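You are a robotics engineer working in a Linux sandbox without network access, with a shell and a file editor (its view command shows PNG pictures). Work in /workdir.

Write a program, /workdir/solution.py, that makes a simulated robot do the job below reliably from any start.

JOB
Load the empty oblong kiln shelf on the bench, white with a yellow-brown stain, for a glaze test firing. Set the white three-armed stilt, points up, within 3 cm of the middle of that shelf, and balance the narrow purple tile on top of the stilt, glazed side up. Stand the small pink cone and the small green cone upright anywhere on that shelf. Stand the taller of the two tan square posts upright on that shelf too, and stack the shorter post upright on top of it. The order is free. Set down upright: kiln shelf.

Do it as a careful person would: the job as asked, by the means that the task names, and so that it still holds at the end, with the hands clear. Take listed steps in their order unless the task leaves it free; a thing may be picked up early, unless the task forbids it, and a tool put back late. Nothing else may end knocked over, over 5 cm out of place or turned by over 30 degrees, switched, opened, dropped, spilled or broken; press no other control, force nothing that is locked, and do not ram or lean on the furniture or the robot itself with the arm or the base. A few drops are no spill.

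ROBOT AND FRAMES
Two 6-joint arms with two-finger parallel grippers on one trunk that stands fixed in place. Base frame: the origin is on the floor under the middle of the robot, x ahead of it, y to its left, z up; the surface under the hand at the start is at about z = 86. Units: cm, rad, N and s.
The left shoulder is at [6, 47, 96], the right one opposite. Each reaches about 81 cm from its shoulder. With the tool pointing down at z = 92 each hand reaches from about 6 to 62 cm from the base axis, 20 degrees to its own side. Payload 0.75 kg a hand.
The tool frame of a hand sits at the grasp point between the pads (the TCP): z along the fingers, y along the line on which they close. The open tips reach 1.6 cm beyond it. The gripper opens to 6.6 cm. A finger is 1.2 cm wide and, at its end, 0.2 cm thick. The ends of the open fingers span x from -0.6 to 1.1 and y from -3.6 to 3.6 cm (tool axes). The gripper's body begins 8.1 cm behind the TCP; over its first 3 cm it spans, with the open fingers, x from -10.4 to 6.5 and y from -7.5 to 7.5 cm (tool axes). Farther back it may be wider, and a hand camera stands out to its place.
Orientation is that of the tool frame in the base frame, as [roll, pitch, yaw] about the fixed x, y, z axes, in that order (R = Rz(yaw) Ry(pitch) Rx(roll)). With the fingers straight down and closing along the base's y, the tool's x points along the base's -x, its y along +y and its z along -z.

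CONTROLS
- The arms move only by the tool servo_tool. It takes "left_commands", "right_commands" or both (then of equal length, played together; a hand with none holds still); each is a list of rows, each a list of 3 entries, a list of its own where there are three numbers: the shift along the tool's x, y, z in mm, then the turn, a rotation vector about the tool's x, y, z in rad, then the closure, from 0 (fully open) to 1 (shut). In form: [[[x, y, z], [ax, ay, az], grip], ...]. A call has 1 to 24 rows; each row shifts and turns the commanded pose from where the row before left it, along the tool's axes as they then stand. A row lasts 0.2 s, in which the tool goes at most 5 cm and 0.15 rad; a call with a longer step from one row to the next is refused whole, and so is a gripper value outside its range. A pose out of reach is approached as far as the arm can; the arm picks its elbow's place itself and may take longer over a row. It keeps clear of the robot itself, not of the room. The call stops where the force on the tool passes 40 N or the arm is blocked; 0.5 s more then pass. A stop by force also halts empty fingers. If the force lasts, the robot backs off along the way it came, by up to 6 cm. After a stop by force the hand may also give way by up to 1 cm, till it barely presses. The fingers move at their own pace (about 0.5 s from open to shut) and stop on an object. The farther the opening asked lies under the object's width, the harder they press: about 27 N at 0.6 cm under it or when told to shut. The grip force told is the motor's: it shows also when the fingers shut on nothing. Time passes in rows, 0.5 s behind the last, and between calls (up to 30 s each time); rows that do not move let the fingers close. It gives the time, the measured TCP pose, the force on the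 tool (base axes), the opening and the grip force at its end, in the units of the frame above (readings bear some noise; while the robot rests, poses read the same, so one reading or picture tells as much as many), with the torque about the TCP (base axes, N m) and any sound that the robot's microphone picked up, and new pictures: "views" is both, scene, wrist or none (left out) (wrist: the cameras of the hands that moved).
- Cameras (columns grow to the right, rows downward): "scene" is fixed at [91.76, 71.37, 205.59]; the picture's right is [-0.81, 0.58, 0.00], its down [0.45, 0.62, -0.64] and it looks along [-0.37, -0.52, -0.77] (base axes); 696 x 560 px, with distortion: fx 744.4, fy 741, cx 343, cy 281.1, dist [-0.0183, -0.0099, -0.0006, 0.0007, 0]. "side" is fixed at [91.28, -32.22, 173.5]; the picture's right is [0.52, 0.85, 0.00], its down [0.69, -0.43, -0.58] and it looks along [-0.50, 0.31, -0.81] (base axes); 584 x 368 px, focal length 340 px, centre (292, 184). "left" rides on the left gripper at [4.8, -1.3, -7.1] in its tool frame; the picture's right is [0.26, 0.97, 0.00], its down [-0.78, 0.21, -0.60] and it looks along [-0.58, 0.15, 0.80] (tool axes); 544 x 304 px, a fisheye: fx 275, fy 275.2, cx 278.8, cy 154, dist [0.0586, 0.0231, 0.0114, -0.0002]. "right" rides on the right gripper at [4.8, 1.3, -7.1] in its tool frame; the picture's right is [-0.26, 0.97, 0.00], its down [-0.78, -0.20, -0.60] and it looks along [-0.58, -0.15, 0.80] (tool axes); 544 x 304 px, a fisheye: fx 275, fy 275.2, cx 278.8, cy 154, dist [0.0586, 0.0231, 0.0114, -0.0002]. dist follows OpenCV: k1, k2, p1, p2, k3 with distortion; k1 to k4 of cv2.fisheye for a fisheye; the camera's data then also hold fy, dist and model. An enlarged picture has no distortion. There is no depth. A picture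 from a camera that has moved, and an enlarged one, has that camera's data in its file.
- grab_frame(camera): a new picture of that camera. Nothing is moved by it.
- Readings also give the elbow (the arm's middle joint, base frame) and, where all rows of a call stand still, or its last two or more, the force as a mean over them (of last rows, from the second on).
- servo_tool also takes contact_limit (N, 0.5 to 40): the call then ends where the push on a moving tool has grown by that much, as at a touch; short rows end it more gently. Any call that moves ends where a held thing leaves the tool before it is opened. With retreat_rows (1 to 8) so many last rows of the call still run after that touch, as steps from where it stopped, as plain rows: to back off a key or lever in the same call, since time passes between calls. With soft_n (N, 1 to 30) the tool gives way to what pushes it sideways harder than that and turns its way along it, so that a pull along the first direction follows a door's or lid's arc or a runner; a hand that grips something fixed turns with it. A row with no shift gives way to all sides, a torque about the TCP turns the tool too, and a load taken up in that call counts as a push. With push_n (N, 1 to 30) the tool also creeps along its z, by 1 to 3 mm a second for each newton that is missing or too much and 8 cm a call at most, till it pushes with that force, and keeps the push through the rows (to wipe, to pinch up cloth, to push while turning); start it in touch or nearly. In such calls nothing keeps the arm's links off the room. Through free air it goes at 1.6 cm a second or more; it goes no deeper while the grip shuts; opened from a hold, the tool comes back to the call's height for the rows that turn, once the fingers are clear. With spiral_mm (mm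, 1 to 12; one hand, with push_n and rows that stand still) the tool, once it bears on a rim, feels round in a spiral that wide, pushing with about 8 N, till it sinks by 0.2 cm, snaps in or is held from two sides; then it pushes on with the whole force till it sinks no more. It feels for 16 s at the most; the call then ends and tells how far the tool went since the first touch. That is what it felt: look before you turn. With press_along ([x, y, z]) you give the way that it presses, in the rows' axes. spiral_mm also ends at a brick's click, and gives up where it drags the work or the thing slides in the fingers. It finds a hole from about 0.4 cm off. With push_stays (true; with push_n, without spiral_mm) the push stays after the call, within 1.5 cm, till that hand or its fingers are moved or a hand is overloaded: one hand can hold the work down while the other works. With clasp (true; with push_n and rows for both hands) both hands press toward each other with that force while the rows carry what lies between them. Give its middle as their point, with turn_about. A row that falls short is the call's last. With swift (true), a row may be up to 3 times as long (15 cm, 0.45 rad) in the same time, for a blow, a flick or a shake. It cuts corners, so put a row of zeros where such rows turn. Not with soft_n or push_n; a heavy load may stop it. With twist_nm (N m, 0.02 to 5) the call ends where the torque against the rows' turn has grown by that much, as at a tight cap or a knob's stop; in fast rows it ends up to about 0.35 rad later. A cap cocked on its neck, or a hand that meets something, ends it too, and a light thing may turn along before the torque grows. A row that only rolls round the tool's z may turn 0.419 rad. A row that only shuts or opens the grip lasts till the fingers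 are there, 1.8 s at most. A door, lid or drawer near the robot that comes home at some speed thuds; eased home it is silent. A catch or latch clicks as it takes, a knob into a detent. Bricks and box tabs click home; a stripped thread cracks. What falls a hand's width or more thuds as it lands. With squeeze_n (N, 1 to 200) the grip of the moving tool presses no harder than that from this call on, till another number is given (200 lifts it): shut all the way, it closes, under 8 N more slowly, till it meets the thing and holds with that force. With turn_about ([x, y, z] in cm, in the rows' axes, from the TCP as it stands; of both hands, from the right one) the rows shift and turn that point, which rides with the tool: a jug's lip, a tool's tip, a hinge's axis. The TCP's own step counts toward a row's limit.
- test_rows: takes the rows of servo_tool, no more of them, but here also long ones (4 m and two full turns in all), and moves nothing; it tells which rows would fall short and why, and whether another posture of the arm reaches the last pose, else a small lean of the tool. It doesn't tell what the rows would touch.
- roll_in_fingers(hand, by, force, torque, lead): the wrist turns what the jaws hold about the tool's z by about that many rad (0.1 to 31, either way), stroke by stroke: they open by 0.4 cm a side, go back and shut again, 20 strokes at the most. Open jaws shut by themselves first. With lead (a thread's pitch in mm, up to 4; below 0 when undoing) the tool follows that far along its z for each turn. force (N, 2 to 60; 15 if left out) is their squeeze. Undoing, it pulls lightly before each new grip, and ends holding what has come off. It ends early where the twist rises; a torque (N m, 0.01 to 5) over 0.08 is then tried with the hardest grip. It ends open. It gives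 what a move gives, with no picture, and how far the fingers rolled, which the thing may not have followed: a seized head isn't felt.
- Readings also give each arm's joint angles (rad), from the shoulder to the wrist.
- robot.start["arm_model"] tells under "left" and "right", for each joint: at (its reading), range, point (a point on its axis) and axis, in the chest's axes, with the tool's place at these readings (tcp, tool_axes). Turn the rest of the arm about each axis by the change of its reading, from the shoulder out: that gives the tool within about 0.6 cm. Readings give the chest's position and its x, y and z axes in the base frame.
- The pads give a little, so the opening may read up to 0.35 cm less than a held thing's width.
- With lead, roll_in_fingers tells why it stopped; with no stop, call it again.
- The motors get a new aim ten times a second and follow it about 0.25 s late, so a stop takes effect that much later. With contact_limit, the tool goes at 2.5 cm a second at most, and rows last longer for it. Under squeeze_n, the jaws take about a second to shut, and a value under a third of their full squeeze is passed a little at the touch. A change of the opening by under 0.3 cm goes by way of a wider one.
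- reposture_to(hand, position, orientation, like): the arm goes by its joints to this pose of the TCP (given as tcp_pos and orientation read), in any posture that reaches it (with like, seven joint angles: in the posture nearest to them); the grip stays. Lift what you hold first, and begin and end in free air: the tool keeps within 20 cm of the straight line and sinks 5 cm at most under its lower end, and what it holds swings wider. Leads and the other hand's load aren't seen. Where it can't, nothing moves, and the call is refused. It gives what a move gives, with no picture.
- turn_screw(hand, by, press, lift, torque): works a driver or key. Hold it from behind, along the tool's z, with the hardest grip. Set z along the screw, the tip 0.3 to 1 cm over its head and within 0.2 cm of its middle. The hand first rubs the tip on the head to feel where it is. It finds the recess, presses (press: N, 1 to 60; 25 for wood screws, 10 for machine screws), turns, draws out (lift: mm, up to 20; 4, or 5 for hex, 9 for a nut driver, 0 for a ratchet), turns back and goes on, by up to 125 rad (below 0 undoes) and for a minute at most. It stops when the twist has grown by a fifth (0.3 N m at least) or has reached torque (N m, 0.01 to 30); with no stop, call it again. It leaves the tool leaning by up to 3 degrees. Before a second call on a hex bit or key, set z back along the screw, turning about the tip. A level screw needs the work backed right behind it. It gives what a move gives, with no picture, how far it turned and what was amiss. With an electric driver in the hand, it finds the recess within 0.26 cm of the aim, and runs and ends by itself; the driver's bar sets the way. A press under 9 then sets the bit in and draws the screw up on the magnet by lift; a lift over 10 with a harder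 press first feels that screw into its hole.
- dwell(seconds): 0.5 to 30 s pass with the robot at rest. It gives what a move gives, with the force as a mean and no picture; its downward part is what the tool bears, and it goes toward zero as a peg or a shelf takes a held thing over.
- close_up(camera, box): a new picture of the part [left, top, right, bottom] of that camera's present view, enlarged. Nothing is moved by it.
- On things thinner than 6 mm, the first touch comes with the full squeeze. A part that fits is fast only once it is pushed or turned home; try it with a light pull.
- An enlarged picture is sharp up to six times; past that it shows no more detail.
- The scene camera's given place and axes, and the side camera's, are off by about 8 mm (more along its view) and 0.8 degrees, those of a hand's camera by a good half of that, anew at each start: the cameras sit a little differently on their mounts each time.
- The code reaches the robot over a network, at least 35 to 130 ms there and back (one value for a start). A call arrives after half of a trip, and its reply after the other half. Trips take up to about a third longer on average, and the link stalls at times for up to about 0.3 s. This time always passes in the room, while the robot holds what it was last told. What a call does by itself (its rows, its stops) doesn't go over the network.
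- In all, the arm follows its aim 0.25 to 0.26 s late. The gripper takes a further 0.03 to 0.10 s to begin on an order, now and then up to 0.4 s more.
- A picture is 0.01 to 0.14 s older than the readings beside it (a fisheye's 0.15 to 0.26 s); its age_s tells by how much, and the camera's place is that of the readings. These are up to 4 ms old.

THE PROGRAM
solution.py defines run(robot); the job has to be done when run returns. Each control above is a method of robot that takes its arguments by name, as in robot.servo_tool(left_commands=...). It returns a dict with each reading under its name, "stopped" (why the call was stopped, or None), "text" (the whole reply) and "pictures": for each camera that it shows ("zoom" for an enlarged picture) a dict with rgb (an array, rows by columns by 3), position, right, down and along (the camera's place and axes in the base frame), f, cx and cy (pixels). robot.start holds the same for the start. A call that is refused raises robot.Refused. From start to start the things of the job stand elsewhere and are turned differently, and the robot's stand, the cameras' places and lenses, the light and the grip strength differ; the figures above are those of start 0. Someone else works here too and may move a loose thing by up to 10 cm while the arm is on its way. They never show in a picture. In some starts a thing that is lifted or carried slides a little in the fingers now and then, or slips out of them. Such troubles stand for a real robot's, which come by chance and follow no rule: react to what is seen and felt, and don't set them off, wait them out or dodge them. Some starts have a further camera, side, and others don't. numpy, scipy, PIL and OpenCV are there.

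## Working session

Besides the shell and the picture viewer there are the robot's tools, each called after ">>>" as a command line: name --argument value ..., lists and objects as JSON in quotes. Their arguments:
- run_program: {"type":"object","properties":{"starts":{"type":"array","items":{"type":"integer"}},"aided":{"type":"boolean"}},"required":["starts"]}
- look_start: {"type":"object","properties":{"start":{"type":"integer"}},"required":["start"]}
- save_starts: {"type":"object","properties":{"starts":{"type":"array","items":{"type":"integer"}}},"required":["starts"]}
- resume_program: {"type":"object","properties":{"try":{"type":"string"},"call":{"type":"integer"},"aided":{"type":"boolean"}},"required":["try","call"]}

Start 0 reads:
time_s: 0.0
left_tcp_pos: [30.55, 17.93, 109.48]
left_orientation: [3.134, -0.007, 3.14]
left_force: [-0.4, 0.7, -0.5]
left_moment: [0.0, 0.01, 0.01]
left_finger_gap: 6.58
left_finger_force: 0.1
left_joint angles: [0.869, 0.087, 0.0, 1.347, 0.002, 1.717, 0.867]
left_elbow: [11.21, 40.32, 124.99]
right_tcp_pos: [28.41, -5.72, 109.34]
right_orientation: [-3.131, -0.007, -3.141]
right_force: [0.9, 1.5, 1.4]
right_moment: [-0.04, -0.01, 0.04]
right_finger_gap: 6.6
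right_finger_force: 0.1
right_joint angles: [1.073, 0.459, 0.0, 0.805, 0.002, 1.89, 1.072]
right_elbow: [14.83, -30.57, 120.38]
chest position: [-0.0, 0.02, 96.0]
chest axes: [[1.0, 0.0, 0.0], [0.0, 1.0, 0.0], [0.0, 0.0, 1.0]]
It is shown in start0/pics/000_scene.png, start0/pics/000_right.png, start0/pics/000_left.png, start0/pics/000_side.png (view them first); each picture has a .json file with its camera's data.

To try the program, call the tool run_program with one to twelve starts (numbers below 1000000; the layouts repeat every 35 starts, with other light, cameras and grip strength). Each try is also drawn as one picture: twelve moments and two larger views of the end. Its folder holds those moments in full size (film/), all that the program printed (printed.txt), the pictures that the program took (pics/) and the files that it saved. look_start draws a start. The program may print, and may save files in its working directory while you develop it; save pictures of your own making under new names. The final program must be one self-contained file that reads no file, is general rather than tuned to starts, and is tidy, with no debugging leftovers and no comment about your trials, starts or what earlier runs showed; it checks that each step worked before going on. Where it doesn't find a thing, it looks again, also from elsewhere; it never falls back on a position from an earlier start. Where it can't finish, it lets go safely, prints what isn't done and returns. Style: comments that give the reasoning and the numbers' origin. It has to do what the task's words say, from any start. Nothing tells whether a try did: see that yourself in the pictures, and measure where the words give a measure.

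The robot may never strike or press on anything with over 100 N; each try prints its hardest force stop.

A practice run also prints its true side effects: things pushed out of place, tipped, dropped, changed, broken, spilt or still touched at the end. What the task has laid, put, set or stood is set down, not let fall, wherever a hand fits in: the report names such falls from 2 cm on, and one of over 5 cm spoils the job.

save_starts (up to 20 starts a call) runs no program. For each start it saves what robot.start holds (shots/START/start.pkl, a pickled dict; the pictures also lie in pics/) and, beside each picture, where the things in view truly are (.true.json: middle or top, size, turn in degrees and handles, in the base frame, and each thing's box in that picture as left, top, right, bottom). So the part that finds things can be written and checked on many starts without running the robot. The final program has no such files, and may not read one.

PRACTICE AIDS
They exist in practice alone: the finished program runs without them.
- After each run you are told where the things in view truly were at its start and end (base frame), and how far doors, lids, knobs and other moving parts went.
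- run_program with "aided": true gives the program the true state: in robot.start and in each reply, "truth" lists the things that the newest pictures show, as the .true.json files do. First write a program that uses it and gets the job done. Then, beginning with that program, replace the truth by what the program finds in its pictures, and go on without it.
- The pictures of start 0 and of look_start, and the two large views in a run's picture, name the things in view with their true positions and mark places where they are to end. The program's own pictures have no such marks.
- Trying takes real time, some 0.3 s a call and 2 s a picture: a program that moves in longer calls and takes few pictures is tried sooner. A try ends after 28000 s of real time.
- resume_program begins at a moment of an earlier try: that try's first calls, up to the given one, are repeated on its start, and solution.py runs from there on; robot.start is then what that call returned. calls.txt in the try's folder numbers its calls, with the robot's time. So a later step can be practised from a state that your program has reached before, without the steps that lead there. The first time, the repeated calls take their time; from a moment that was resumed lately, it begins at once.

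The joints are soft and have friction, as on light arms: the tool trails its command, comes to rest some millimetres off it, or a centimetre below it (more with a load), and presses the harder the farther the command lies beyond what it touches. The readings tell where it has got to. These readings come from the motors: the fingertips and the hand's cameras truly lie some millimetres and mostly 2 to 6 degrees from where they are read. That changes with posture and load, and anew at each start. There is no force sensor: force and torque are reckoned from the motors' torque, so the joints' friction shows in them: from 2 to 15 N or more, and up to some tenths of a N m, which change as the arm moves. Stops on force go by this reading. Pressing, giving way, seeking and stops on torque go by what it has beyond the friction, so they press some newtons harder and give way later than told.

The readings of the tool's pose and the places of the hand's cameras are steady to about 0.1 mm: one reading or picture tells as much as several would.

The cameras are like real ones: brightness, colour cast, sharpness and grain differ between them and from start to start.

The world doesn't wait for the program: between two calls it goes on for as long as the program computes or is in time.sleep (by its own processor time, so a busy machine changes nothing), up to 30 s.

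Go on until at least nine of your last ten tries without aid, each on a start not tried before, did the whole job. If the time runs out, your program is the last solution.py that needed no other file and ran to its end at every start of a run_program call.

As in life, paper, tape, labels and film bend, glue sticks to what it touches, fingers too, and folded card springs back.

```bash
cd /workdir; ls -laR . | head -50; for f in start0/pics/*.json; do echo $f; cat $f; echo; done; nproc; free -g; python3 -V; pip list 2>/dev/null
```

```text
.:
total 16
drwxr-xr-x  4 agent agent 4096 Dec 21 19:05 .
drwxr-xr-x 22 root  root  4096 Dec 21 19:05 ..
drwxr-xr-x  2 agent agent 4096 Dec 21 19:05 pics
drwxr-xr-x  3 agent agent 4096 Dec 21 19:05 start0

./pics:
total 8
drwxr-xr-x 2 agent agent 4096 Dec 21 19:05 .
drwxr-xr-x 4 agent agent 4096 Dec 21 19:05 ..

./start0:
total 12
drwxr-xr-x 3 agent agent 4096 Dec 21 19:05 .
drwxr-xr-x 4 agent agent 4096 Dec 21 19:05 ..
drwxr-xr-x 2 agent agent 4096 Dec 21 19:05 pics

./start0/pics:
total 1280
drwxr-xr-x 2 agent agent   4096 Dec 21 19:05 .
drwxr-xr-x 3 agent agent   4096 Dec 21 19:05 ..
-rw-r--r-- 1 agent agent    270 Jan  1  1970 000_left.json
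-rw-r--r-- 1 agent agent 206706 Jan  1  1970 000_left.png
-rw-r--r-- 1 agent agent    273 Jan  1  1970 000_right.json
-rw-r--r-- 1 agent agent 225428 Jan  1  1970 000_right.png
-rw-r--r-- 1 agent agent    273 Jan  1  1970 000_scene.json
-rw-r--r-- 1 agent agent 527973 Jan  1  1970 000_scene.png
-rw-r--r-- 1 agent agent    195 Jan  1  1970 000_side.json
-rw-r--r-- 1 agent agent 319250 Jan  1  1970 000_side.png
start0/pics/000_left.json
{"position": [25.7, 16.71, 116.52], "right": [-0.2549, 0.9669, 0.0085], "down": [0.7802, 0.2005, 0.5925], "along": [0.5713, 0.1577, -0.8055], "f": 275.0, "cx": 278.8, "cy": 154.0, "fy": 275.2, "dist": [0.0586, 0.0231, 0.0114, -0.0002], "model": "fisheye", "age_s": 0.23}
start0/pics/000_right.json
{"position": [23.64, -4.39, 116.53], "right": [0.2552, 0.9668, -0.0127], "down": [0.7798, -0.198, 0.5938], "along": [0.5715, -0.1615, -0.8046], "f": 275.0, "cx": 278.8, "cy": 154.0, "fy": 275.2, "dist": [0.0586, 0.0231, 0.0114, -0.0002], "model": "fisheye", "age_s": 0.182}
start0/pics/000_scene.json
{"position": [91.76, 71.37, 205.59], "right": [-0.8123, 0.5833, 0.0], "down": [0.4481, 0.624, -0.6402], "along": [-0.3734, -0.52, -0.7682], "f": 744.4, "cx": 343.0, "cy": 281.1, "fy": 741.0, "dist": [-0.0183, -0.0099, -0.0006, 0.0007, 0], "model": "radial", "age_s": 0.085}
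start0/pics/000_side.json
{"position": [91.28, -32.22, 173.5], "right": [0.5244, 0.8515, 0.0], "down": [0.6911, -0.4256, -0.5842], "along": [-0.4974, 0.3064, -0.8116], "f": 339.6, "cx": 292.0, "cy": 184.0, "age_s": 0.074}
2
               total        used        free      shared  buff/cache   available
Mem:               3           0           3           0           0           3
Swap:              0           0           0
Python 3.13.15
```

View /workdir/start0/pics/000_scene.png

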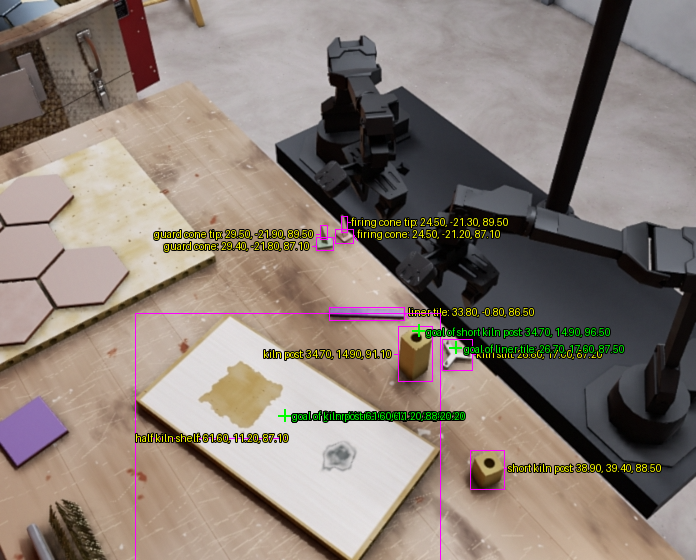

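View /workdir/start0/pics/000_right.png

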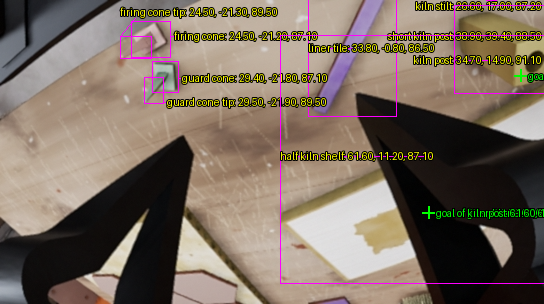

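View /workdir/start0/pics/000_left.png

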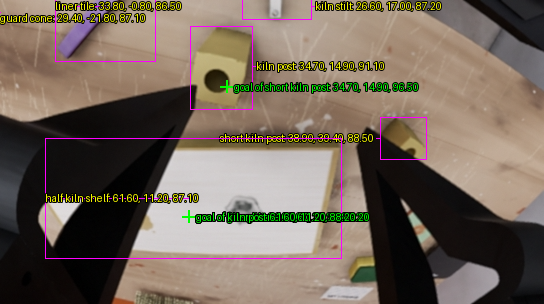

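View /workdir/start0/pics/000_side.png

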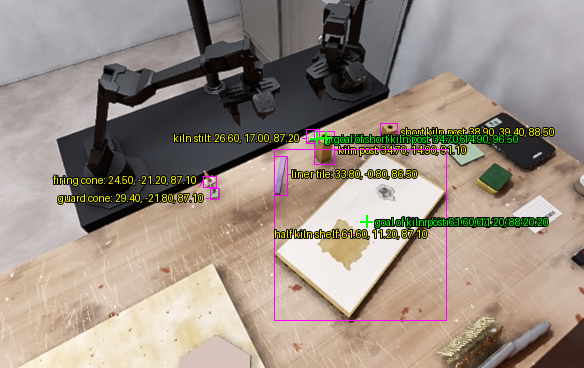

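>>> save_starts --starts '[0,1,2,3,4,5,6,7,8,9,10,11,12,13,14,15,16,17,18,19]'

```text
shots/0: start.pkl, pics/000_scene.true.json, pics/000_right.true.json, pics/000_left.true.json, pics/000_side.true.json
shots/1: start.pkl, pics/000_scene.true.json, pics/000_right.true.json, pics/000_left.true.json, pics/000_side.true.json
shots/2: start.pkl, pics/000_scene.true.json, pics/000_right.true.json, pics/000_left.true.json, pics/000_side.true.json
shots/3: start.pkl, pics/000_scene.true.json, pics/000_right.true.json, pics/000_left.true.json, pics/000_side.true.json
shots/4: start.pkl, pics/000_scene.true.json, pics/000_right.true.json, pics/000_left.true.json, pics/000_side.true.json
shots/5: start.pkl, pics/000_scene.true.json, pics/000_right.true.json, pics/000_left.true.json, pics/000_side.true.json
shots/6: start.pkl, pics/000_scene.true.json, pics/000_right.true.json, pics/000_left.true.json, pics/000_side.true.json
shots/7: start.pkl, pics/000_scene.true.json, pics/000_right.true.json, pics/000_left.true.json, pics/000_side.true.json
shots/8: start.pkl, pics/000_scene.true.json, pics/000_right.true.json, pics/000_left.true.json, pics/000_side.true.json
shots/9: start.pkl, pics/000_scene.true.json, pics/000_right.true.json, pics/000_left.true.json, pics/000_side.true.json
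shots/10: start.pkl, pics/000_scene.true.json, pics/000_right.true.json, pics/000_left.true.json, pics/000_side.true.json
shots/11: start.pkl, pics/000_scene.true.json, pics/000_right.true.json, pics/000_left.true.json, pics/000_side.true.json
shots/12: start.pkl, pics/000_scene.true.json, pics/000_right.true.json, pics/000_left.true.json, pics/000_side.true.json
shots/13: start.pkl, pics/000_scene.true.json, pics/000_right.true.json, pics/000_left.true.json, pics/000_side.true.json
shots/14: start.pkl, pics/000_scene.true.json, pics/000_right.true.json, pics/000_left.true.json, pics/000_side.true.json
shots/15: start.pkl, pics/000_scene.true.json, pics/000_right.true.json, pics/000_left.true.json, pics/000_side.true.json
shots/16: start.pkl, pics/000_scene.true.json, pics/000_right.true.json, pics/000_left.true.json, pics/000_side.true.json
shots/17: start.pkl, pics/000_scene.true.json, pics/000_right.true.json, pics/000_left.true.json, pics/000_side.true.json
shots/18: start.pkl, pics/000_scene.true.json, pics/000_right.true.json, pics/000_left.true.json, pics/000_side.true.json
shots/19: start.pkl, pics/000_scene.true.json, pics/000_right.true.json, pics/000_left.true.json, pics/000_side.true.json
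```

```bash
cd /workdir; ls shots/0 shots/0/pics; cat shots/0/pics/000_scene.true.json; echo; python3 -c "
import pickle
d=pickle.load(open('shots/0/start.pkl','rb'))
for k,v in d.items():
    if k=='pictures':
        for c,p in v.items(): print(c,{a:(b.shape if hasattr(b,'shape') else b) for a,b in p.items()})
    else: print(repr(k),':',v)
"; python3 -c "import numpy,scipy,cv2,PIL;print(numpy.__version__,scipy.__version__,cv2.__version__,PIL.__version__)"; python3 -c "import matplotlib"; python3 -c "import torch"; python3 -c "import sklearn"; which gcc g++ cc
```

```text
shots/0:
pics
start.pkl

shots/0/pics:
000_left.json
000_left.png
000_left.true.json
000_right.json
000_right.png
000_right.true.json
000_scene.json
000_scene.png
000_scene.true.json
000_side.json
000_side.png
000_side.true.json
{"time_s": 0.0, "things": [{"name": "kiln stilt", "centre": [26.6, 17.0, 87.2], "size": [5.6, 6.5, 2.4], "yaw": -104.0, "tilt": 0, "foot_top_z": [86.0, 88.4], "box": [442, 339, 472, 370]}, {"name": "half kiln shelf", "top": [61.6, 11.2, 88.2], "size": [49.0, 24.0], "yaw": 107.0}, {"name": "liner tile", "centre": [33.8, -0.8, 86.5], "size": [15.2, 1.9, 1.0], "yaw": -39.0, "tilt": 0, "foot_top_z": [86.0, 87.0], "box": [329, 307, 404, 320]}, {"name": "firing cone", "centre": [24.5, -21.2, 87.1], "size": [3.4, 2.6, 2.2], "yaw": -86.0, "tilt": 0, "foot_top_z": [86.0, 88.2], "box": [335, 229, 353, 243]}, {"name": "guard cone", "centre": [29.4, -21.8, 87.1], "size": [3.4, 2.6, 2.2], "yaw": -25.0, "tilt": 0, "foot_top_z": [86.0, 88.2], "box": [316, 237, 333, 250]}, {"name": "kiln post", "centre": [34.7, 14.9, 91.1], "size": [4.2, 4.2, 10.2], "yaw": 2.0, "tilt": 0, "foot_top_z": [86.0, 96.2], "box": [398, 326, 432, 381]}, {"name": "short kiln post", "centre": [38.9, 39.4, 88.5], "size":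 [3.8, 3.8, 5.1], "yaw": -13.0, "tilt": 0, "foot_top_z": [86.0, 91.1], "box": [470, 450, 504, 489]}, {"name": "firing cone tip", "centre": [24.5, -21.3, 89.5], "moves": "turns", "axis": [1.0, 0.07, 0.0], "pivot": [24.5, -21.1, 88.2], "now": 0.0, "shut_open": [0.0, 95.0], "box": [341, 216, 347, 232]}, {"name": "guard cone tip", "centre": [29.5, -21.9, 89.5], "moves": "turns", "axis": [0.42, 0.91, 0.0], "pivot": [29.3, -21.8, 88.2], "now": 0.0, "shut_open": [0.0, 95.0], "box": [320, 225, 327, 239]}, {"name": "half kiln shelf", "centre": [61.6, 11.2, 87.1], "size": [50.0, 25.0, 2.2], "yaw": 107.0, "tilt": 0, "foot_top_z": [86.0, 88.2], "box": [135, 313, 440, 569]}]}
'stopped' : None
'text' : time_s: 0.0
left_tcp_pos: [30.55, 17.93, 109.48]
left_orientation: [3.134, -0.007, 3.14]
left_force: [-0.4, 0.7, -0.5]
left_moment: [0.0, 0.01, 0.01]
left_finger_gap: 6.58
left_finger_force: 0.1
left_joint angles: [0.869, 0.087, 0.0, 1.347, 0.002, 1.717, 0.867]
left_elbow: [11.21, 40.32, 124.99]
right_tcp_pos: [28.41, -5.72, 109.34]
right_orientation: [-3.131, -0.007, -3.141]
right_force: [0.9, 1.5, 1.4]
right_moment: [-0.04, -0.01, 0.04]
right_finger_gap: 6.6
right_finger_force: 0.1
right_joint angles: [1.073, 0.459, 0.0, 0.805, 0.002, 1.89, 1.072]
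right_elbow: [14.83, -30.57, 120.38]
chest position: [-0.0, 0.02, 96.0]
chest axes: [[1.0, 0.0, 0.0], [0.0, 1.0, 0.0], [0.0, 0.0, 1.0]]
'time_s' : 0.0
'left_tcp_pos' : [30.55, 17.93, 109.48]
'left_orientation' : [3.134, -0.007, 3.14]
'left_force' : [-0.4, 0.7, -0.5]
'left_moment' : [0.0, 0.01, 0.01]
'left_finger_gap' : 6.58
'left_finger_force' : 0.1
'left_joint angles' : [0.869, 0.087, 0.0, 1.347, 0.002, 1.717, 0.867]
'left_elbow' : [11.21, 40.32, 124.99]
'right_tcp_pos' : [28.41, -5.72, 109.34]
'right_orientation' : [-3.131, -0.007, -3.141]
'right_force' : [0.9, 1.5, 1.4]
'right_moment' : [-0.04, -0.01, 0.04]
'right_finger_gap' : 6.6
'right_finger_force' : 0.1
'right_joint angles' : [1.073, 0.459, 0.0, 0.805, 0.002, 1.89, 1.072]
'right_elbow' : [14.83, -30.57, 120.38]
'chest position' : [-0.0, 0.02, 96.0]
'chest axes' : [[1.0, 0.0, 0.0], [0.0, 1.0, 0.0], [0.0, 0.0, 1.0]]
scene {'position': (3,), 'right': (3,), 'down': (3,), 'along': (3,), 'f': 744.4, 'cx': 343.0, 'cy': 281.1, 'fy': 741.0, 'dist': (5,), 'model': 'radial', 'age_s': 0.085, 'rgb': (560, 696, 3)}
right {'position': (3,), 'right': (3,), 'down': (3,), 'along': (3,), 'f': 275.0, 'cx': 278.8, 'cy': 154.0, 'fy': 275.2, 'dist': (4,), 'model': 'fisheye', 'age_s': 0.182, 'rgb': (304, 544, 3)}
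left {'position': (3,), 'right': (3,), 'down': (3,), 'along': (3,), 'f': 275.0, 'cx': 278.8, 'cy': 154.0, 'fy': 275.2, 'dist': (4,), 'model': 'fisheye', 'age_s': 0.23, 'rgb': (304, 544, 3)}
side {'position': (3,), 'right': (3,), 'down': (3,), 'along': (3,), 'f': 339.6, 'cx': 292.0, 'cy': 184.0, 'age_s': 0.074, 'rgb': (368, 584, 3)}
'arm_model' : {'left': {'at': [0.86865, 0.08657, 0.0, 1.34792, 0.00157, 1.71828, 0.86691], 'range': [[-3.05433, 3.05433], [-1.81514, 1.22173], [0.0, 0.0], [0.03491, 3.10669], [-3.05433, 3.05433], [-1.8326, 2.19911], [-3.05433, 3.05433]], 'point': [[6.0, 47.0, -4.8], [6.0, 47.0, 0.0], [6.0, 47.0, 0.0], [11.51, 40.49, 29.37], [24.3, 25.36, 32.09], [30.7, 17.8, 33.45], [30.62, 17.88, 22.97]], 'axis': [[0.0, 0.0, -1.0], [0.7635, 0.6459, 0.0], [0.0, 0.0, 0.0], [0.7635, 0.6459, 0.0], [-0.6399, 0.7564, -0.1358], [0.7636, 0.6457, -0.0015], [0.0084, -0.0076, 0.9999]], 'slides': [False, False, False, False, False, False, False], 'tcp': [30.54, 17.95, 13.47], 'tool_axes': [[-1.0, 0.0011, 0.0076], [0.0011, 1.0, 0.0076], [-0.0076, 0.0076, -0.9999]]}, 'right': {'at': [1.07268, 0.4592, 0.0, 0.80477, 0.00157, 1.89054, 1.07198], 'range': [[-3.05433, 3.05433], [-1.81514, 1.22173], [0.0, 0.0], [0.03491, 3.10669], [-3.05433, 3.05433], [-1.8326, 2.19911], [-3.05433, 3.05433]], 'point': [[6.0, -47.0, -4.81], [6.0, -47.0, 0.0], [6.0, -47.0, 0.0], [14.9, -30.63, 24.25], [24.01, -13.88, 30.29], [28.56, -5.51, 33.31], [28.49, -5.62, 22.84]], 'axis': [[0.0, 0.0, 1.0], [-0.8785, 0.4777, 0.0], [0.0, 0.0, 0.0], [-0.8785, 0.4777, 0.0], [0.4554, 0.8375, 0.302], [-0.8787, 0.4773, 0.0016], [-0.0075, -0.0106, -0.9999]], 'slides': [False, False, False, False, False, False, False], 'tcp': [28.42, -5.72, 13.34], 'tool_axes': [[-1.0, -0.0005, 0.0067], [-0.0006, 0.9999, -0.0106], [-0.0067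, -0.0106, -0.9999]]}}
2.3.5 1.16.1 4.12.0 12.3.0Traceback (most recent call last):
  File "<string>", line 1, in <module>
    import matplotlib
ModuleNotFoundError: No module named 'matplotlib'
Traceback (most recent call last):
  File "<string>", line 1, in <module>
    import torch
ModuleNotFoundError: No module named 'torch'
Traceback (most recent call last):
  File "<string>", line 1, in <module>
    import sklearn
ModuleNotFoundError: No module named 'sklearn'
which: no gcc in (/usr/local/sbin:/usr/local/bin:/usr/sbin:/usr/bin:/sbin:/bin)
which: no g++ in (/usr/local/sbin:/usr/local/bin:/usr/sbin:/usr/bin:/sbin:/bin)
which: no cc in (/usr/local/sbin:/usr/local/bin:/usr/sbin:/usr/bin:/sbin:/bin)
```

>>> save_starts --starts '[20,21,22,23,24,25,26,27,28,29,30,31,32,33,34]'

```text
shots/20: start.pkl, pics/000_scene.true.json, pics/000_right.true.json, pics/000_left.true.json, pics/000_side.true.json
shots/21: start.pkl, pics/000_scene.true.json, pics/000_right.true.json, pics/000_left.true.json, pics/000_side.true.json
shots/22: start.pkl, pics/000_scene.true.json, pics/000_right.true.json, pics/000_left.true.json, pics/000_side.true.json
shots/23: start.pkl, pics/000_scene.true.json, pics/000_right.true.json, pics/000_left.true.json, pics/000_side.true.json
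shots/24: start.pkl, pics/000_scene.true.json, pics/000_right.true.json, pics/000_left.true.json, pics/000_side.true.json
shots/25: start.pkl, pics/000_scene.true.json, pics/000_right.true.json, pics/000_left.true.json, pics/000_side.true.json
shots/26: start.pkl, pics/000_scene.true.json, pics/000_right.true.json, pics/000_left.true.json, pics/000_side.true.json
shots/27: start.pkl, pics/000_scene.true.json, pics/000_right.true.json, pics/000_left.true.json, pics/000_side.true.json
shots/28: start.pkl, pics/000_scene.true.json, pics/000_right.true.json, pics/000_left.true.json, pics/000_side.true.json
shots/29: start.pkl, pics/000_scene.true.json, pics/000_right.true.json, pics/000_left.true.json, pics/000_side.true.json
shots/30: start.pkl, pics/000_scene.true.json, pics/000_right.true.json, pics/000_left.true.json, pics/000_side.true.json
shots/31: start.pkl, pics/000_scene.true.json, pics/000_right.true.json, pics/000_left.true.json, pics/000_side.true.json
shots/32: start.pkl, pics/000_scene.true.json, pics/000_right.true.json, pics/000_left.true.json, pics/000_side.true.json
shots/33: start.pkl, pics/000_scene.true.json, pics/000_right.true.json, pics/000_left.true.json, pics/000_side.true.json
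shots/34: start.pkl, pics/000_scene.true.json, pics/000_right.true.json, pics/000_left.true.json, pics/000_side.true.json
```

```bash
cd /workdir; mkdir -p dev; cat > dev/tab.py <<'E'
import json,pickle,glob,numpy as np
for s in range(35):
    d=pickle.load(open(f'shots/{s}/start.pkl','rb'))
    T={}
    for f in glob.glob(f'shots/{s}/pics/*.true.json'):
        for t in json.load(open(f))['things']:
            if 'centre' in t: T[t['name']]=t
    print(s,list(d['pictures']),d['left_tcp_pos'],d['right_tcp_pos'],d['chest position'],d['pictures']['scene']['position'],d['pictures']['scene']['f'],d['pictures']['scene']['rgb'].shape, d['arm_model']['left']['point'][1])
    for n in sorted(T):
        t=T[n]
        if 'tip' in n: continue
        print('    ',n,t['centre'],t['size'],t['yaw'],t['tilt'],t['foot_top_z'])
E
python3 dev/tab.py
```

```text
0 ['scene', 'right', 'left', 'side'] [30.55, 17.93, 109.48] [28.41, -5.72, 109.34] [-0.0, 0.02, 96.0] [ 91.76  71.37 205.59] 744.4 (560, 696, 3) [6.0, 47.0, 0.0]
     firing cone [24.5, -21.2, 87.1] [3.4, 2.6, 2.2] -86.0 0 [86.0, 88.2]
     guard cone [29.4, -21.8, 87.1] [3.4, 2.6, 2.2] -25.0 0 [86.0, 88.2]
     half kiln shelf [61.6, 11.2, 87.1] [50.0, 25.0, 2.2] 107.0 0 [86.0, 88.2]
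     kiln post [34.7, 14.9, 91.1] [4.2, 4.2, 10.2] 2.0 0 [86.0, 96.2]
     kiln stilt [26.6, 17.0, 87.2] [5.6, 6.5, 2.4] -104.0 0 [86.0, 88.4]
     liner tile [33.8, -0.8, 86.5] [15.2, 1.9, 1.0] -39.0 0 [86.0, 87.0]
     short kiln post [38.9, 39.4, 88.5] [3.8, 3.8, 5.1] -13.0 0 [86.0, 91.1]
1 ['scene', 'right', 'left', 'side'] [29.58, 29.6, 118.39] [28.94, -2.32, 109.29] [-0.01, -0.01, 96.02] [ 92.05 -17.32 162.14] 526.1 (560, 696, 3) [6.0, 47.0, 0.0]
     firing cone [28.7, -15.6, 87.1] [3.4, 2.6, 2.2] 47.0 0 [86.0, 88.2]
     guard cone [35.7, -26.4, 87.1] [3.4, 2.6, 2.2] -45.0 0 [86.0, 88.2]
     half kiln shelf [53.3, 13.3, 87.1] [50.0, 25.0, 2.2] -88.0 0 [86.0, 88.2]
     kiln post [32.1, 32.3, 91.1] [4.2, 4.2, 10.2] -27.0 0 [86.0, 96.2]
     kiln stilt [29.1, 19.0, 87.2] [5.6, 6.5, 2.4] 2.0 0 [86.0, 88.4]
     liner tile [27.0, -0.4, 86.5] [15.2, 1.9, 1.0] 92.0 0 [86.0, 87.0]
     short kiln post [37.2, 43.0, 88.5] [3.8, 3.8, 5.1] 96.0 0 [86.0, 91.1]
2 ['scene', 'right', 'left', 'side'] [39.72, 46.98, 113.62] [28.02, -21.68, 114.11] [0.01, 0.0, 96.0] [ 44.71  71.57 184.32] 744.4 (560, 696, 3) [6.0, 47.0, 0.0]
     firing cone [28.0, -21.2, 87.1] [3.4, 2.6, 2.2] -97.0 0 [86.0, 88.2]
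     guard cone [32.7, -39.1, 87.1] [3.4, 2.6, 2.2] 85.0 0 [86.0, 88.2]
     kiln post [33.8, 8.9, 91.1] [4.2, 4.2, 10.2] -164.0 0 [86.0, 96.2]
     kiln stilt [28.7, -5.3, 87.2] [5.6, 6.5, 2.4] 61.0 0 [86.0, 88.4]
     kitchen scale [63.0, 55.0, 86.9] [17.0, 22.0, 1.8] -90.0 0 [86.0, 87.8]Traceback (most recent call last):
  File "/workdir/dev/tab.py", line 12, in <module>
    print('    ',n,t['centre'],t['size'],t['yaw'],t['tilt'],t['foot_top_z'])
                               ~^^^^^^^^
KeyError: 'size'
```

```bash
cd /workdir; cat > dev/mont.py <<'E'
import pickle,numpy as np,cv2
for k in range(0,35,6):
    ims=[]
    for s in range(k,k+6):
        if s>=35: ims.append(np.zeros((560,696,3),np.uint8)); continue
        d=pickle.load(open(f'shots/{s}/start.pkl','rb'))
        im=d['pictures']['scene']['rgb'][...,::-1].copy()
        im=cv2.resize(im,(696,560))
        cv2.putText(im,str(s),(10,30),0,1,(0,255,0),2)
        ims.append(im)
    cv2.imwrite(f'dev/m{k}.png',np.vstack([np.hstack(ims[:3]),np.hstack(ims[3:])]))
E
python3 dev/mont.py
```

```text
(no output)
```

```bash
cd /workdir; cat > dev/tab.py <<'E'
import json,pickle,glob,numpy as np
for s in range(35):
    d=pickle.load(open(f'shots/{s}/start.pkl','rb'))
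    T={}
    for f in glob.glob(f'shots/{s}/pics/*.true.json'):
        for t in json.load(open(f))['things']:
            if 'centre' in t and 'size' in t: T[t['name']]=t
    print(s,len(d['pictures']),d['left_tcp_pos'],d['right_tcp_pos'],d['pictures']['scene']['position'],d['pictures']['scene']['f'], d['arm_model']['left']['point'][1],d['chest position'][2])
    print('    ',' | '.join(f"{n} {t['centre'][:2]} {t['yaw']:.0f}" for n,t in sorted(T.items())))
import collections
S=collections.defaultdict(set)
for f in glob.glob('shots/*/pics/*.true.json'):
    for t in json.load(open(f))['things']:
        if 'foot_top_z' in t: S[t['name']].add((tuple(t['size']),tuple(t['foot_top_z']),t['tilt']))
for k,v in S.items(): print(k,v)
E
python3 dev/tab.py
```

```text
0 4 [30.55, 17.93, 109.48] [28.41, -5.72, 109.34] [ 91.76  71.37 205.59] 744.4 [6.0, 47.0, 0.0] 96.0
     firing cone [24.5, -21.2] -86 | guard cone [29.4, -21.8] -25 | half kiln shelf [61.6, 11.2] 107 | kiln post [34.7, 14.9] 2 | kiln stilt [26.6, 17.0] -104 | liner tile [33.8, -0.8] -39 | short kiln post [38.9, 39.4] -13
1 4 [29.58, 29.6, 118.39] [28.94, -2.32, 109.29] [ 92.05 -17.32 162.14] 526.1 [6.0, 47.0, 0.0] 96.02
     firing cone [28.7, -15.6] 47 | guard cone [35.7, -26.4] -45 | half kiln shelf [53.3, 13.3] -88 | kiln post [32.1, 32.3] -27 | kiln stilt [29.1, 19.0] 2 | liner tile [27.0, -0.4] 92 | short kiln post [37.2, 43.0] 96
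2 4 [39.72, 46.98, 113.62] [28.02, -21.68, 114.11] [ 44.71  71.57 184.32] 744.4 [6.0, 47.0, 0.0] 96.0
     firing cone [28.0, -21.2] -97 | guard cone [32.7, -39.1] 85 | kiln post [33.8, 8.9] -164 | kiln stilt [28.7, -5.3] 61 | kitchen scale [63.0, 55.0] -90 | liner tile [39.4, -28.8] -140 | short kiln post [27.3, 9.6] -85 | square tile [57.0, 37.0] -96
3 4 [30.98, 17.22, 109.44] [26.51, -11.79, 109.52] [102.3   18.13 165.47] 644.1 [6.0, 47.0, 0.0] 96.0
     firing cone [26.2, -12.8] 76 | guard cone [36.1, -32.2] 51 | half kiln shelf [58.7, 5.2] -77 | kiln post [29.8, 14.2] 73 | kiln stilt [25.9, 5.8] 67 | liner tile [29.6, -2.8] -19 | short kiln post [26.1, 24.7] -12
4 4 [33.4, 25.16, 109.49] [27.95, -7.7, 109.36] [ 82.58 -19.23 174.01] 539.5 [6.0, 47.0, 0.0] 95.99
     firing cone [34.2, 1.5] 61 | guard cone [38.6, -16.6] -147 | half kiln shelf [57.0, 9.9] -90 | kiln post [39.5, 22.9] 152 | kiln stilt [31.7, 9.7] -24 | liner tile [38.9, 1.3] -93 | short kiln post [28.7, 39.5] -33
5 4 [38.25, 29.14, 109.47] [27.7, -8.58, 109.36] [115.66 -26.3  152.54] 526.1 [6.0, 47.0, 0.0] 95.99
     firing cone [26.4, -9.2] 142 | guard cone [40.0, -21.6] 174 | half kiln shelf [63.0, 10.3] 73 | kiln post [28.4, 20.7] 61 | kiln stilt [30.8, 8.9] -112 | liner tile [38.8, 2.8] -92 | short kiln post [44.6, 46.0] 148
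6 4 [34.48, 23.72, 109.45] [28.73, -4.29, 109.29] [116.89 -40.79 148.93] 526.7 [6.0, 47.0, 0.0] 96.01
     firing cone [26.3, -6.1] 173 | guard cone [42.3, -24.8] -150 | half kiln shelf [70.8, 11.4] -108 | kiln post [38.4, 24.6] -82 | kiln stilt [34.8, 16.5] -118 | liner tile [32.5, 3.7] -27 | short kiln post [31.9, 37.6] 137
7 4 [39.66, 47.0, 109.09] [31.15, -27.93, 109.58] [ 16.68  64.04 179.24] 567.1 [6.0, 47.0, 0.0] 96.02
     firing cone [32.0, -46.8] 103 | guard cone [29.8, -40.2] -110 | half kiln shelf [64.5, -14.5] -72 | kiln post [35.0, 7.3] 19 | kiln stilt [34.5, -14.9] 69 | kitchen scale [63.0, 65.0] -90 | liner tile [42.0, -22.4] -87 | short kiln post [39.6, 16.3] -136 | square tile [57.0, 47.0] -96
8 4 [33.34, 25.21, 109.48] [28.74, -4.07, 109.26] [117.84  46.29 191.21] 744.4 [6.0, 47.0, 0.0] 95.99
     firing cone [29.9, -17.1] -26 | guard cone [34.9, -28.9] -170 | half kiln shelf [58.9, 14.0] -89 | kiln post [40.6, 26.2] -55 | kiln stilt [34.7, 9.2] 1 | liner tile [30.1, -3.7] 78 | short kiln post [30.3, 35.4] -14
9 4 [28.77, 3.99, 109.3] [32.12, -26.79, 111.57] [ 71.21 -77.66 179.6 ] 511.0 [6.0, 47.0, 0.0] 96.0
     firing cone [28.5, -18.6] -53 | guard cone [29.9, -43.9] 8 | kiln post [36.6, -0.1] -47 | kiln stilt [37.1, -12.4] -5 | liner tile [33.4, -29.3] -23 | short kiln post [35.4, 13.3] 43
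10 4 [28.22, 21.44, 113.81] [28.36, -6.04, 109.35] [ 85.21 -63.32 153.56] 660.9 [6.0, 47.0, 0.0] 96.0
     firing cone [24.4, -6.6] 113 | guard cone [30.5, -25.1] 146 | half kiln shelf [63.2, 14.9] 85 | kiln post [41.7, 23.6] -12 | kiln stilt [29.4, 20.1] 80 | liner tile [34.4, 0.3] -134 | short kiln post [31.5, 40.9] 15
11 4 [28.11, 7.19, 109.35] [29.82, -19.1, 109.46] [ 82.43 -68.96 173.08] 461.7 [6.0, 47.0, 0.0] 96.01
     firing cone [31.1, -19.4] -50 | guard cone [45.4, -45.9] -141 | kiln post [32.2, 14.2] -45 | kiln stilt [40.0, -2.7] -9 | liner tile [46.0, -26.3] 83 | short kiln post [42.5, 24.2] -119
12 4 [28.73, 4.17, 109.32] [29.42, -19.77, 109.48] [ 69.33 -57.61 177.57] 534.0 [6.0, 47.0, 0.0] 96.01
     firing cone [26.2, -26.9] -93 | guard cone [35.0, -23.4] -3 | half kiln shelf [60.4, -12.2] 86 | kiln post [40.9, -3.3] -123 | kiln stilt [30.4, -6.0] 75 | liner tile [28.7, -16.8] -161 | short kiln post [26.9, 20.4] -160
13 4 [36.19, 35.52, 109.5] [30.01, -46.96, 115.86] [ 34.98 -57.19 180.89] 628.2 [6.0, 47.0, 0.0] 95.98
     firing cone [29.5, -0.7] -125 | guard cone [31.4, -21.8] 128 | half kiln shelf [62.2, 24.9] 95 | kiln post [29.6, 34.9] -174 | kiln stilt [42.9, 21.5] -95 | liner tile [34.3, 11.4] -34 | short kiln post [32.6, 42.2] -118
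14 4 [30.92, 17.29, 109.53] [27.78, -8.29, 109.36] [ 82.58 -38.12 168.27] 476.4 [6.0, 47.0, 0.0] 95.99
     firing cone [29.6, -7.0] -85 | guard cone [34.2, -26.8] -28 | half kiln shelf [55.2, 1.6] -91 | kiln post [26.5, 32.8] -84 | kiln stilt [32.0, 21.0] 36 | liner tile [36.6, 2.8] 98 | short kiln post [35.6, 34.5] -148
15 4 [29.53, 19.65, 109.44] [28.31, -6.45, 109.33] [ 68.34  64.82 167.81] 627.7 [6.0, 47.0, 0.0] 96.01
     firing cone [32.7, -11.8] 24 | guard cone [32.9, -28.0] 114 | kiln post [47.4, 27.6] 123 | kiln stilt [25.9, 16.9] 12 | liner tile [30.9, 1.2] 8 | short kiln post [30.5, 31.0] 160 | square tile [57.0, 47.0] -96
16 4 [28.66, 4.92, 109.35] [31.41, -27.68, 113.68] [ 92.3   42.77 181.5 ] 633.9 [6.0, 47.0, 0.0] 96.01
     firing cone [41.6, -29.2] 74 | guard cone [37.2, -42.3] 44 | kiln post [42.5, -0.3] -4 | kiln stilt [38.9, -12.2] -60 | liner tile [35.7, -20.9] -13 | short kiln post [35.2, 22.3] 67
17 4 [26.04, 12.76, 109.41] [27.37, -9.61, 112.01] [ 46.31  65.48 174.17] 530.9 [6.0, 47.0, 0.0] 96.02
     firing cone [29.6, -1.7] 94 | guard cone [44.8, -27.1] 13 | kiln post [31.7, 18.7] 79 | kiln stilt [37.7, 6.0] -131 | liner tile [40.8, -9.4] -99 | short kiln post [40.0, 34.7] -161
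18 4 [31.11, 16.94, 109.4] [28.33, -6.14, 109.31] [105.29  39.21 154.68] 706.7 [6.0, 47.0, 0.0] 95.98
     firing cone [29.4, -11.3] -110 | guard cone [46.4, -22.7] -80 | half kiln shelf [59.2, 14.4] -102 | kiln post [31.5, 24.1] 68 | kiln stilt [35.6, 15.0] 151 | liner tile [33.8, -1.4] -48 | short kiln post [33.0, 32.4] -134
19 4 [34.76, 49.14, 109.59] [30.02, -46.94, 115.82] [125.22 -10.37 151.87] 559.3 [6.0, 47.0, 0.0] 96.0
     firing cone [25.1, 15.6] 167 | guard cone [37.0, -12.4] 82 | half kiln shelf [59.4, 25.3] -87 | kiln post [39.0, 36.8] 169 | kiln stilt [34.9, 24.3] 59 | liner tile [40.1, 2.0] -83 | short kiln post [36.6, 47.1] 81 | square tile [57.0, 62.0] -96
20 4 [39.68, 46.97, 112.91] [31.16, -32.04, 113.37] [122.66  46.33 160.93] 491.0 [6.0, 47.0, 0.0] 96.0
     firing cone [27.0, -35.9] -35 | guard cone [35.1, -54.1] -107 | kiln post [27.2, -9.2] 67 | kiln stilt [37.1, -18.8] 151 | kitchen scale [63.0, 65.0] -90 | liner tile [37.3, -34.4] 126 | short kiln post [43.4, 12.1] -84 | square tile [57.0, 47.0] -96
21 4 [34.45, 33.85, 112.15] [30.05, -47.02, 115.82] [120.74 -23.8  155.9 ] 568.9 [6.0, 47.0, 0.0] 95.99
     firing cone [24.6, -9.1] 26 | guard cone [46.9, -17.2] 28 | half kiln shelf [63.8, 21.6] 74 | kiln post [29.2, 37.8] -20 | kiln stilt [35.3, 26.0] 128 | liner tile [31.8, 8.7] 133 | short kiln post [36.2, 47.7] -85
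22 4 [26.86, 10.96, 109.36] [26.97, -10.58, 109.41] [ 79.54  70.83 159.77] 645.7 [6.0, 47.0, 0.0] 95.99
     firing cone [28.6, -9.4] 175 | guard cone [31.3, -19.8] -74 | half kiln shelf [63.3, 13.5] -100 | kiln post [28.2, 11.5] -84 | kiln stilt [32.3, -2.0] 87 | liner tile [39.7, -6.5] -102 | short kiln post [37.3, 32.6] -125
23 4 [28.96, 2.19, 109.27] [37.98, -30.46, 109.5] [107.76 -61.41 200.56] 635.8 [6.0, 47.0, 0.0] 96.0
     firing cone [25.6, -42.4] -137 | guard cone [39.8, -49.6] 180 | half kiln shelf [63.7, -13.8] 87 | kiln post [31.2, 3.3] -80 | kiln stilt [39.8, -6.4] -97 | liner tile [35.6, -14.0] 171 | short kiln post [40.2, 19.0] -156
24 4 [29.22, 20.07, 111.81] [28.59, -5.02, 109.31] [ 86.46  44.46 180.52] 631.3 [6.0, 47.0, 0.0] 95.99
     firing cone [29.6, -2.2] -74 | guard cone [25.1, -28.0] 85 | half kiln shelf [60.6, 10.9] 100 | kiln post [25.1, 22.9] 176 | kiln stilt [28.4, 6.5] 73 | liner tile [34.9, -8.5] -177 | short kiln post [34.5, 40.0] -93
25 4 [39.67, 47.02, 108.89] [35.95, -28.63, 109.45] [130.39  32.63 158.35] 506.2 [6.0, 47.0, 0.0] 96.0
     firing cone [34.4, -29.5] 93 | guard cone [25.9, -39.4] 76 | half kiln shelf [63.4, -22.2] 74 | kiln post [43.4, 14.7] 158 | kiln stilt [32.0, -6.4] 128 | kitchen scale [63.0, 75.0] -90 | liner tile [31.2, -18.9] 29 | short kiln post [25.7, 19.2] 38 | square tile [57.0, 57.0] -96
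26 4 [27.37, 9.68, 109.43] [30.27, -18.48, 109.47] [ 84.46 -41.33 177.48] 478.0 [6.0, 47.0, 0.0] 96.01
     firing cone [27.9, -19.2] 29 | guard cone [32.8, -35.2] 15 | half kiln shelf [57.2, -6.3] -77 | kiln post [33.8, 9.0] 15 | kiln stilt [26.7, -4.5] -26 | liner tile [36.1, -12.9] 87 | short kiln post [31.7, 26.9] -56
27 4 [28.0, 7.8, 109.35] [36.46, -27.59, 109.55] [ 60.36  65.26 172.51] 583.0 [6.0, 47.0, 0.0] 96.01
     firing cone [25.2, -12.9] 50 | guard cone [34.9, -39.0] 55 | half kiln shelf [61.9, -11.9] 67 | kiln post [25.6, 13.4] -71 | kiln stilt [31.3, 2.1] -99 | liner tile [31.1, -15.9] -82 | short kiln post [34.6, 27.5] 69
28 4 [39.7, 46.95, 112.79] [29.86, -29.31, 113.28] [ 93.24  70.72 162.34] 631.5 [6.0, 47.0, 0.0] 96.0
     firing cone [31.6, -37.8] -170 | guard cone [44.5, -46.4] -152 | half kiln shelf [63.7, -22.6] -92 | kiln post [40.4, 13.2] -163 | kiln stilt [26.4, -6.6] -170 | kitchen scale [63.0, 65.0] -90 | liner tile [30.4, -21.3] -22 | short kiln post [32.4, 15.3] 178 | square tile [57.0, 47.0] -96
29 4 [29.22, 20.03, 114.27] [27.68, -8.68, 109.4] [115.15 -19.62 160.28] 536.5 [6.0, 47.0, 0.0] 96.0
     firing cone [30.0, -18.5] 83 | guard cone [40.9, -25.1] 108 | kiln post [49.8, 23.8] 163 | kiln stilt [29.2, 22.8] 179 | liner tile [38.8, -0.1] -64 | short kiln post [36.3, 39.4] -17
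30 4 [28.99, 20.42, 113.67] [27.82, -8.19, 109.32] [ 99.77 -48.86 156.33] 589.1 [6.0, 47.0, 0.0] 95.99
     firing cone [26.9, -10.5] 157 | guard cone [25.2, -31.6] 108 | half kiln shelf [54.6, 11.4] -76 | kiln post [31.5, 22.3] 148 | kiln stilt [27.2, 5.2] 168 | liner tile [32.9, -5.0] -90 | short kiln post [26.1, 33.5] 1
31 4 [35.91, 33.54, 109.54] [30.05, -47.04, 115.8] [  9.43  46.08 183.34] 531.4 [6.0, 47.0, 0.0] 96.0
     firing cone [36.2, 4.7] 41 | guard cone [34.8, -20.9] -103 | half kiln shelf [65.5, 13.6] -115 | kiln post [28.5, 29.8] 34 | kiln stilt [34.8, 20.0] 23 | liner tile [34.5, 10.4] 4 | short kiln post [30.7, 47.5] -97
32 4 [31.37, 27.71, 109.51] [28.67, -4.59, 109.25] [ 99.46  17.11 178.65] 528.2 [6.0, 47.0, 0.0] 96.01
     firing cone [25.9, -7.8] -166 | guard cone [38.8, -19.3] 22 | half kiln shelf [64.9, 16.6] 69 | kiln post [31.2, 28.1] -97 | kiln stilt [32.3, 8.6] -61 | liner tile [32.4, -0.2] -21 | short kiln post [30.2, 35.5] 138
33 4 [26.61, 11.58, 109.42] [27.17, -10.23, 109.4] [ 59.38  78.49 155.32] 648.6 [6.0, 47.0, 0.0] 95.99
     firing cone [30.3, -2.9] 90 | guard cone [34.2, -28.7] 7 | half kiln shelf [59.6, 4.8] -89 | kiln post [41.8, 12.9] 164 | kiln stilt [32.4, 8.0] -43 | liner tile [40.8, -4.1] 80 | short kiln post [38.6, 37.7] 35
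34 4 [29.61, 19.46, 109.53] [26.67, -11.38, 109.47] [ 80.25 -50.62 152.11] 528.7 [6.0, 47.0, 0.0] 96.0
     firing cone [25.2, -24.0] 66 | guard cone [35.5, -24.8] 121 | half kiln shelf [52.6, 7.4] 87 | kiln post [28.5, 19.0] -124 | kiln stilt [31.6, 7.0] -109 | liner tile [30.2, -6.1] -110 | short kiln post [29.1, 41.9] -103
kiln stilt {((5.6, 6.5, 2.4), (86.0, 88.4), 0)}
liner tile {((15.2, 1.9, 1.0), (86.0, 87.0), 0)}
firing cone {((3.4, 2.6, 2.2), (86.0, 88.2), 0)}
guard cone {((3.4, 2.6, 2.2), (86.0, 88.2), 0)}
kiln post {((4.2, 4.2, 10.2), (86.0, 96.2), 0)}
short kiln post {((3.8, 3.8, 5.1), (86.0, 91.1), 0)}
half kiln shelf {((50.0, 25.0, 2.2), (86.0, 88.2), 0)}
square tile {((10.2, 10.2, 1.0), (86.0, 87.0), 0)}
kitchen scale {((17.0, 22.0, 1.8), (86.0, 87.8), 0)}
```

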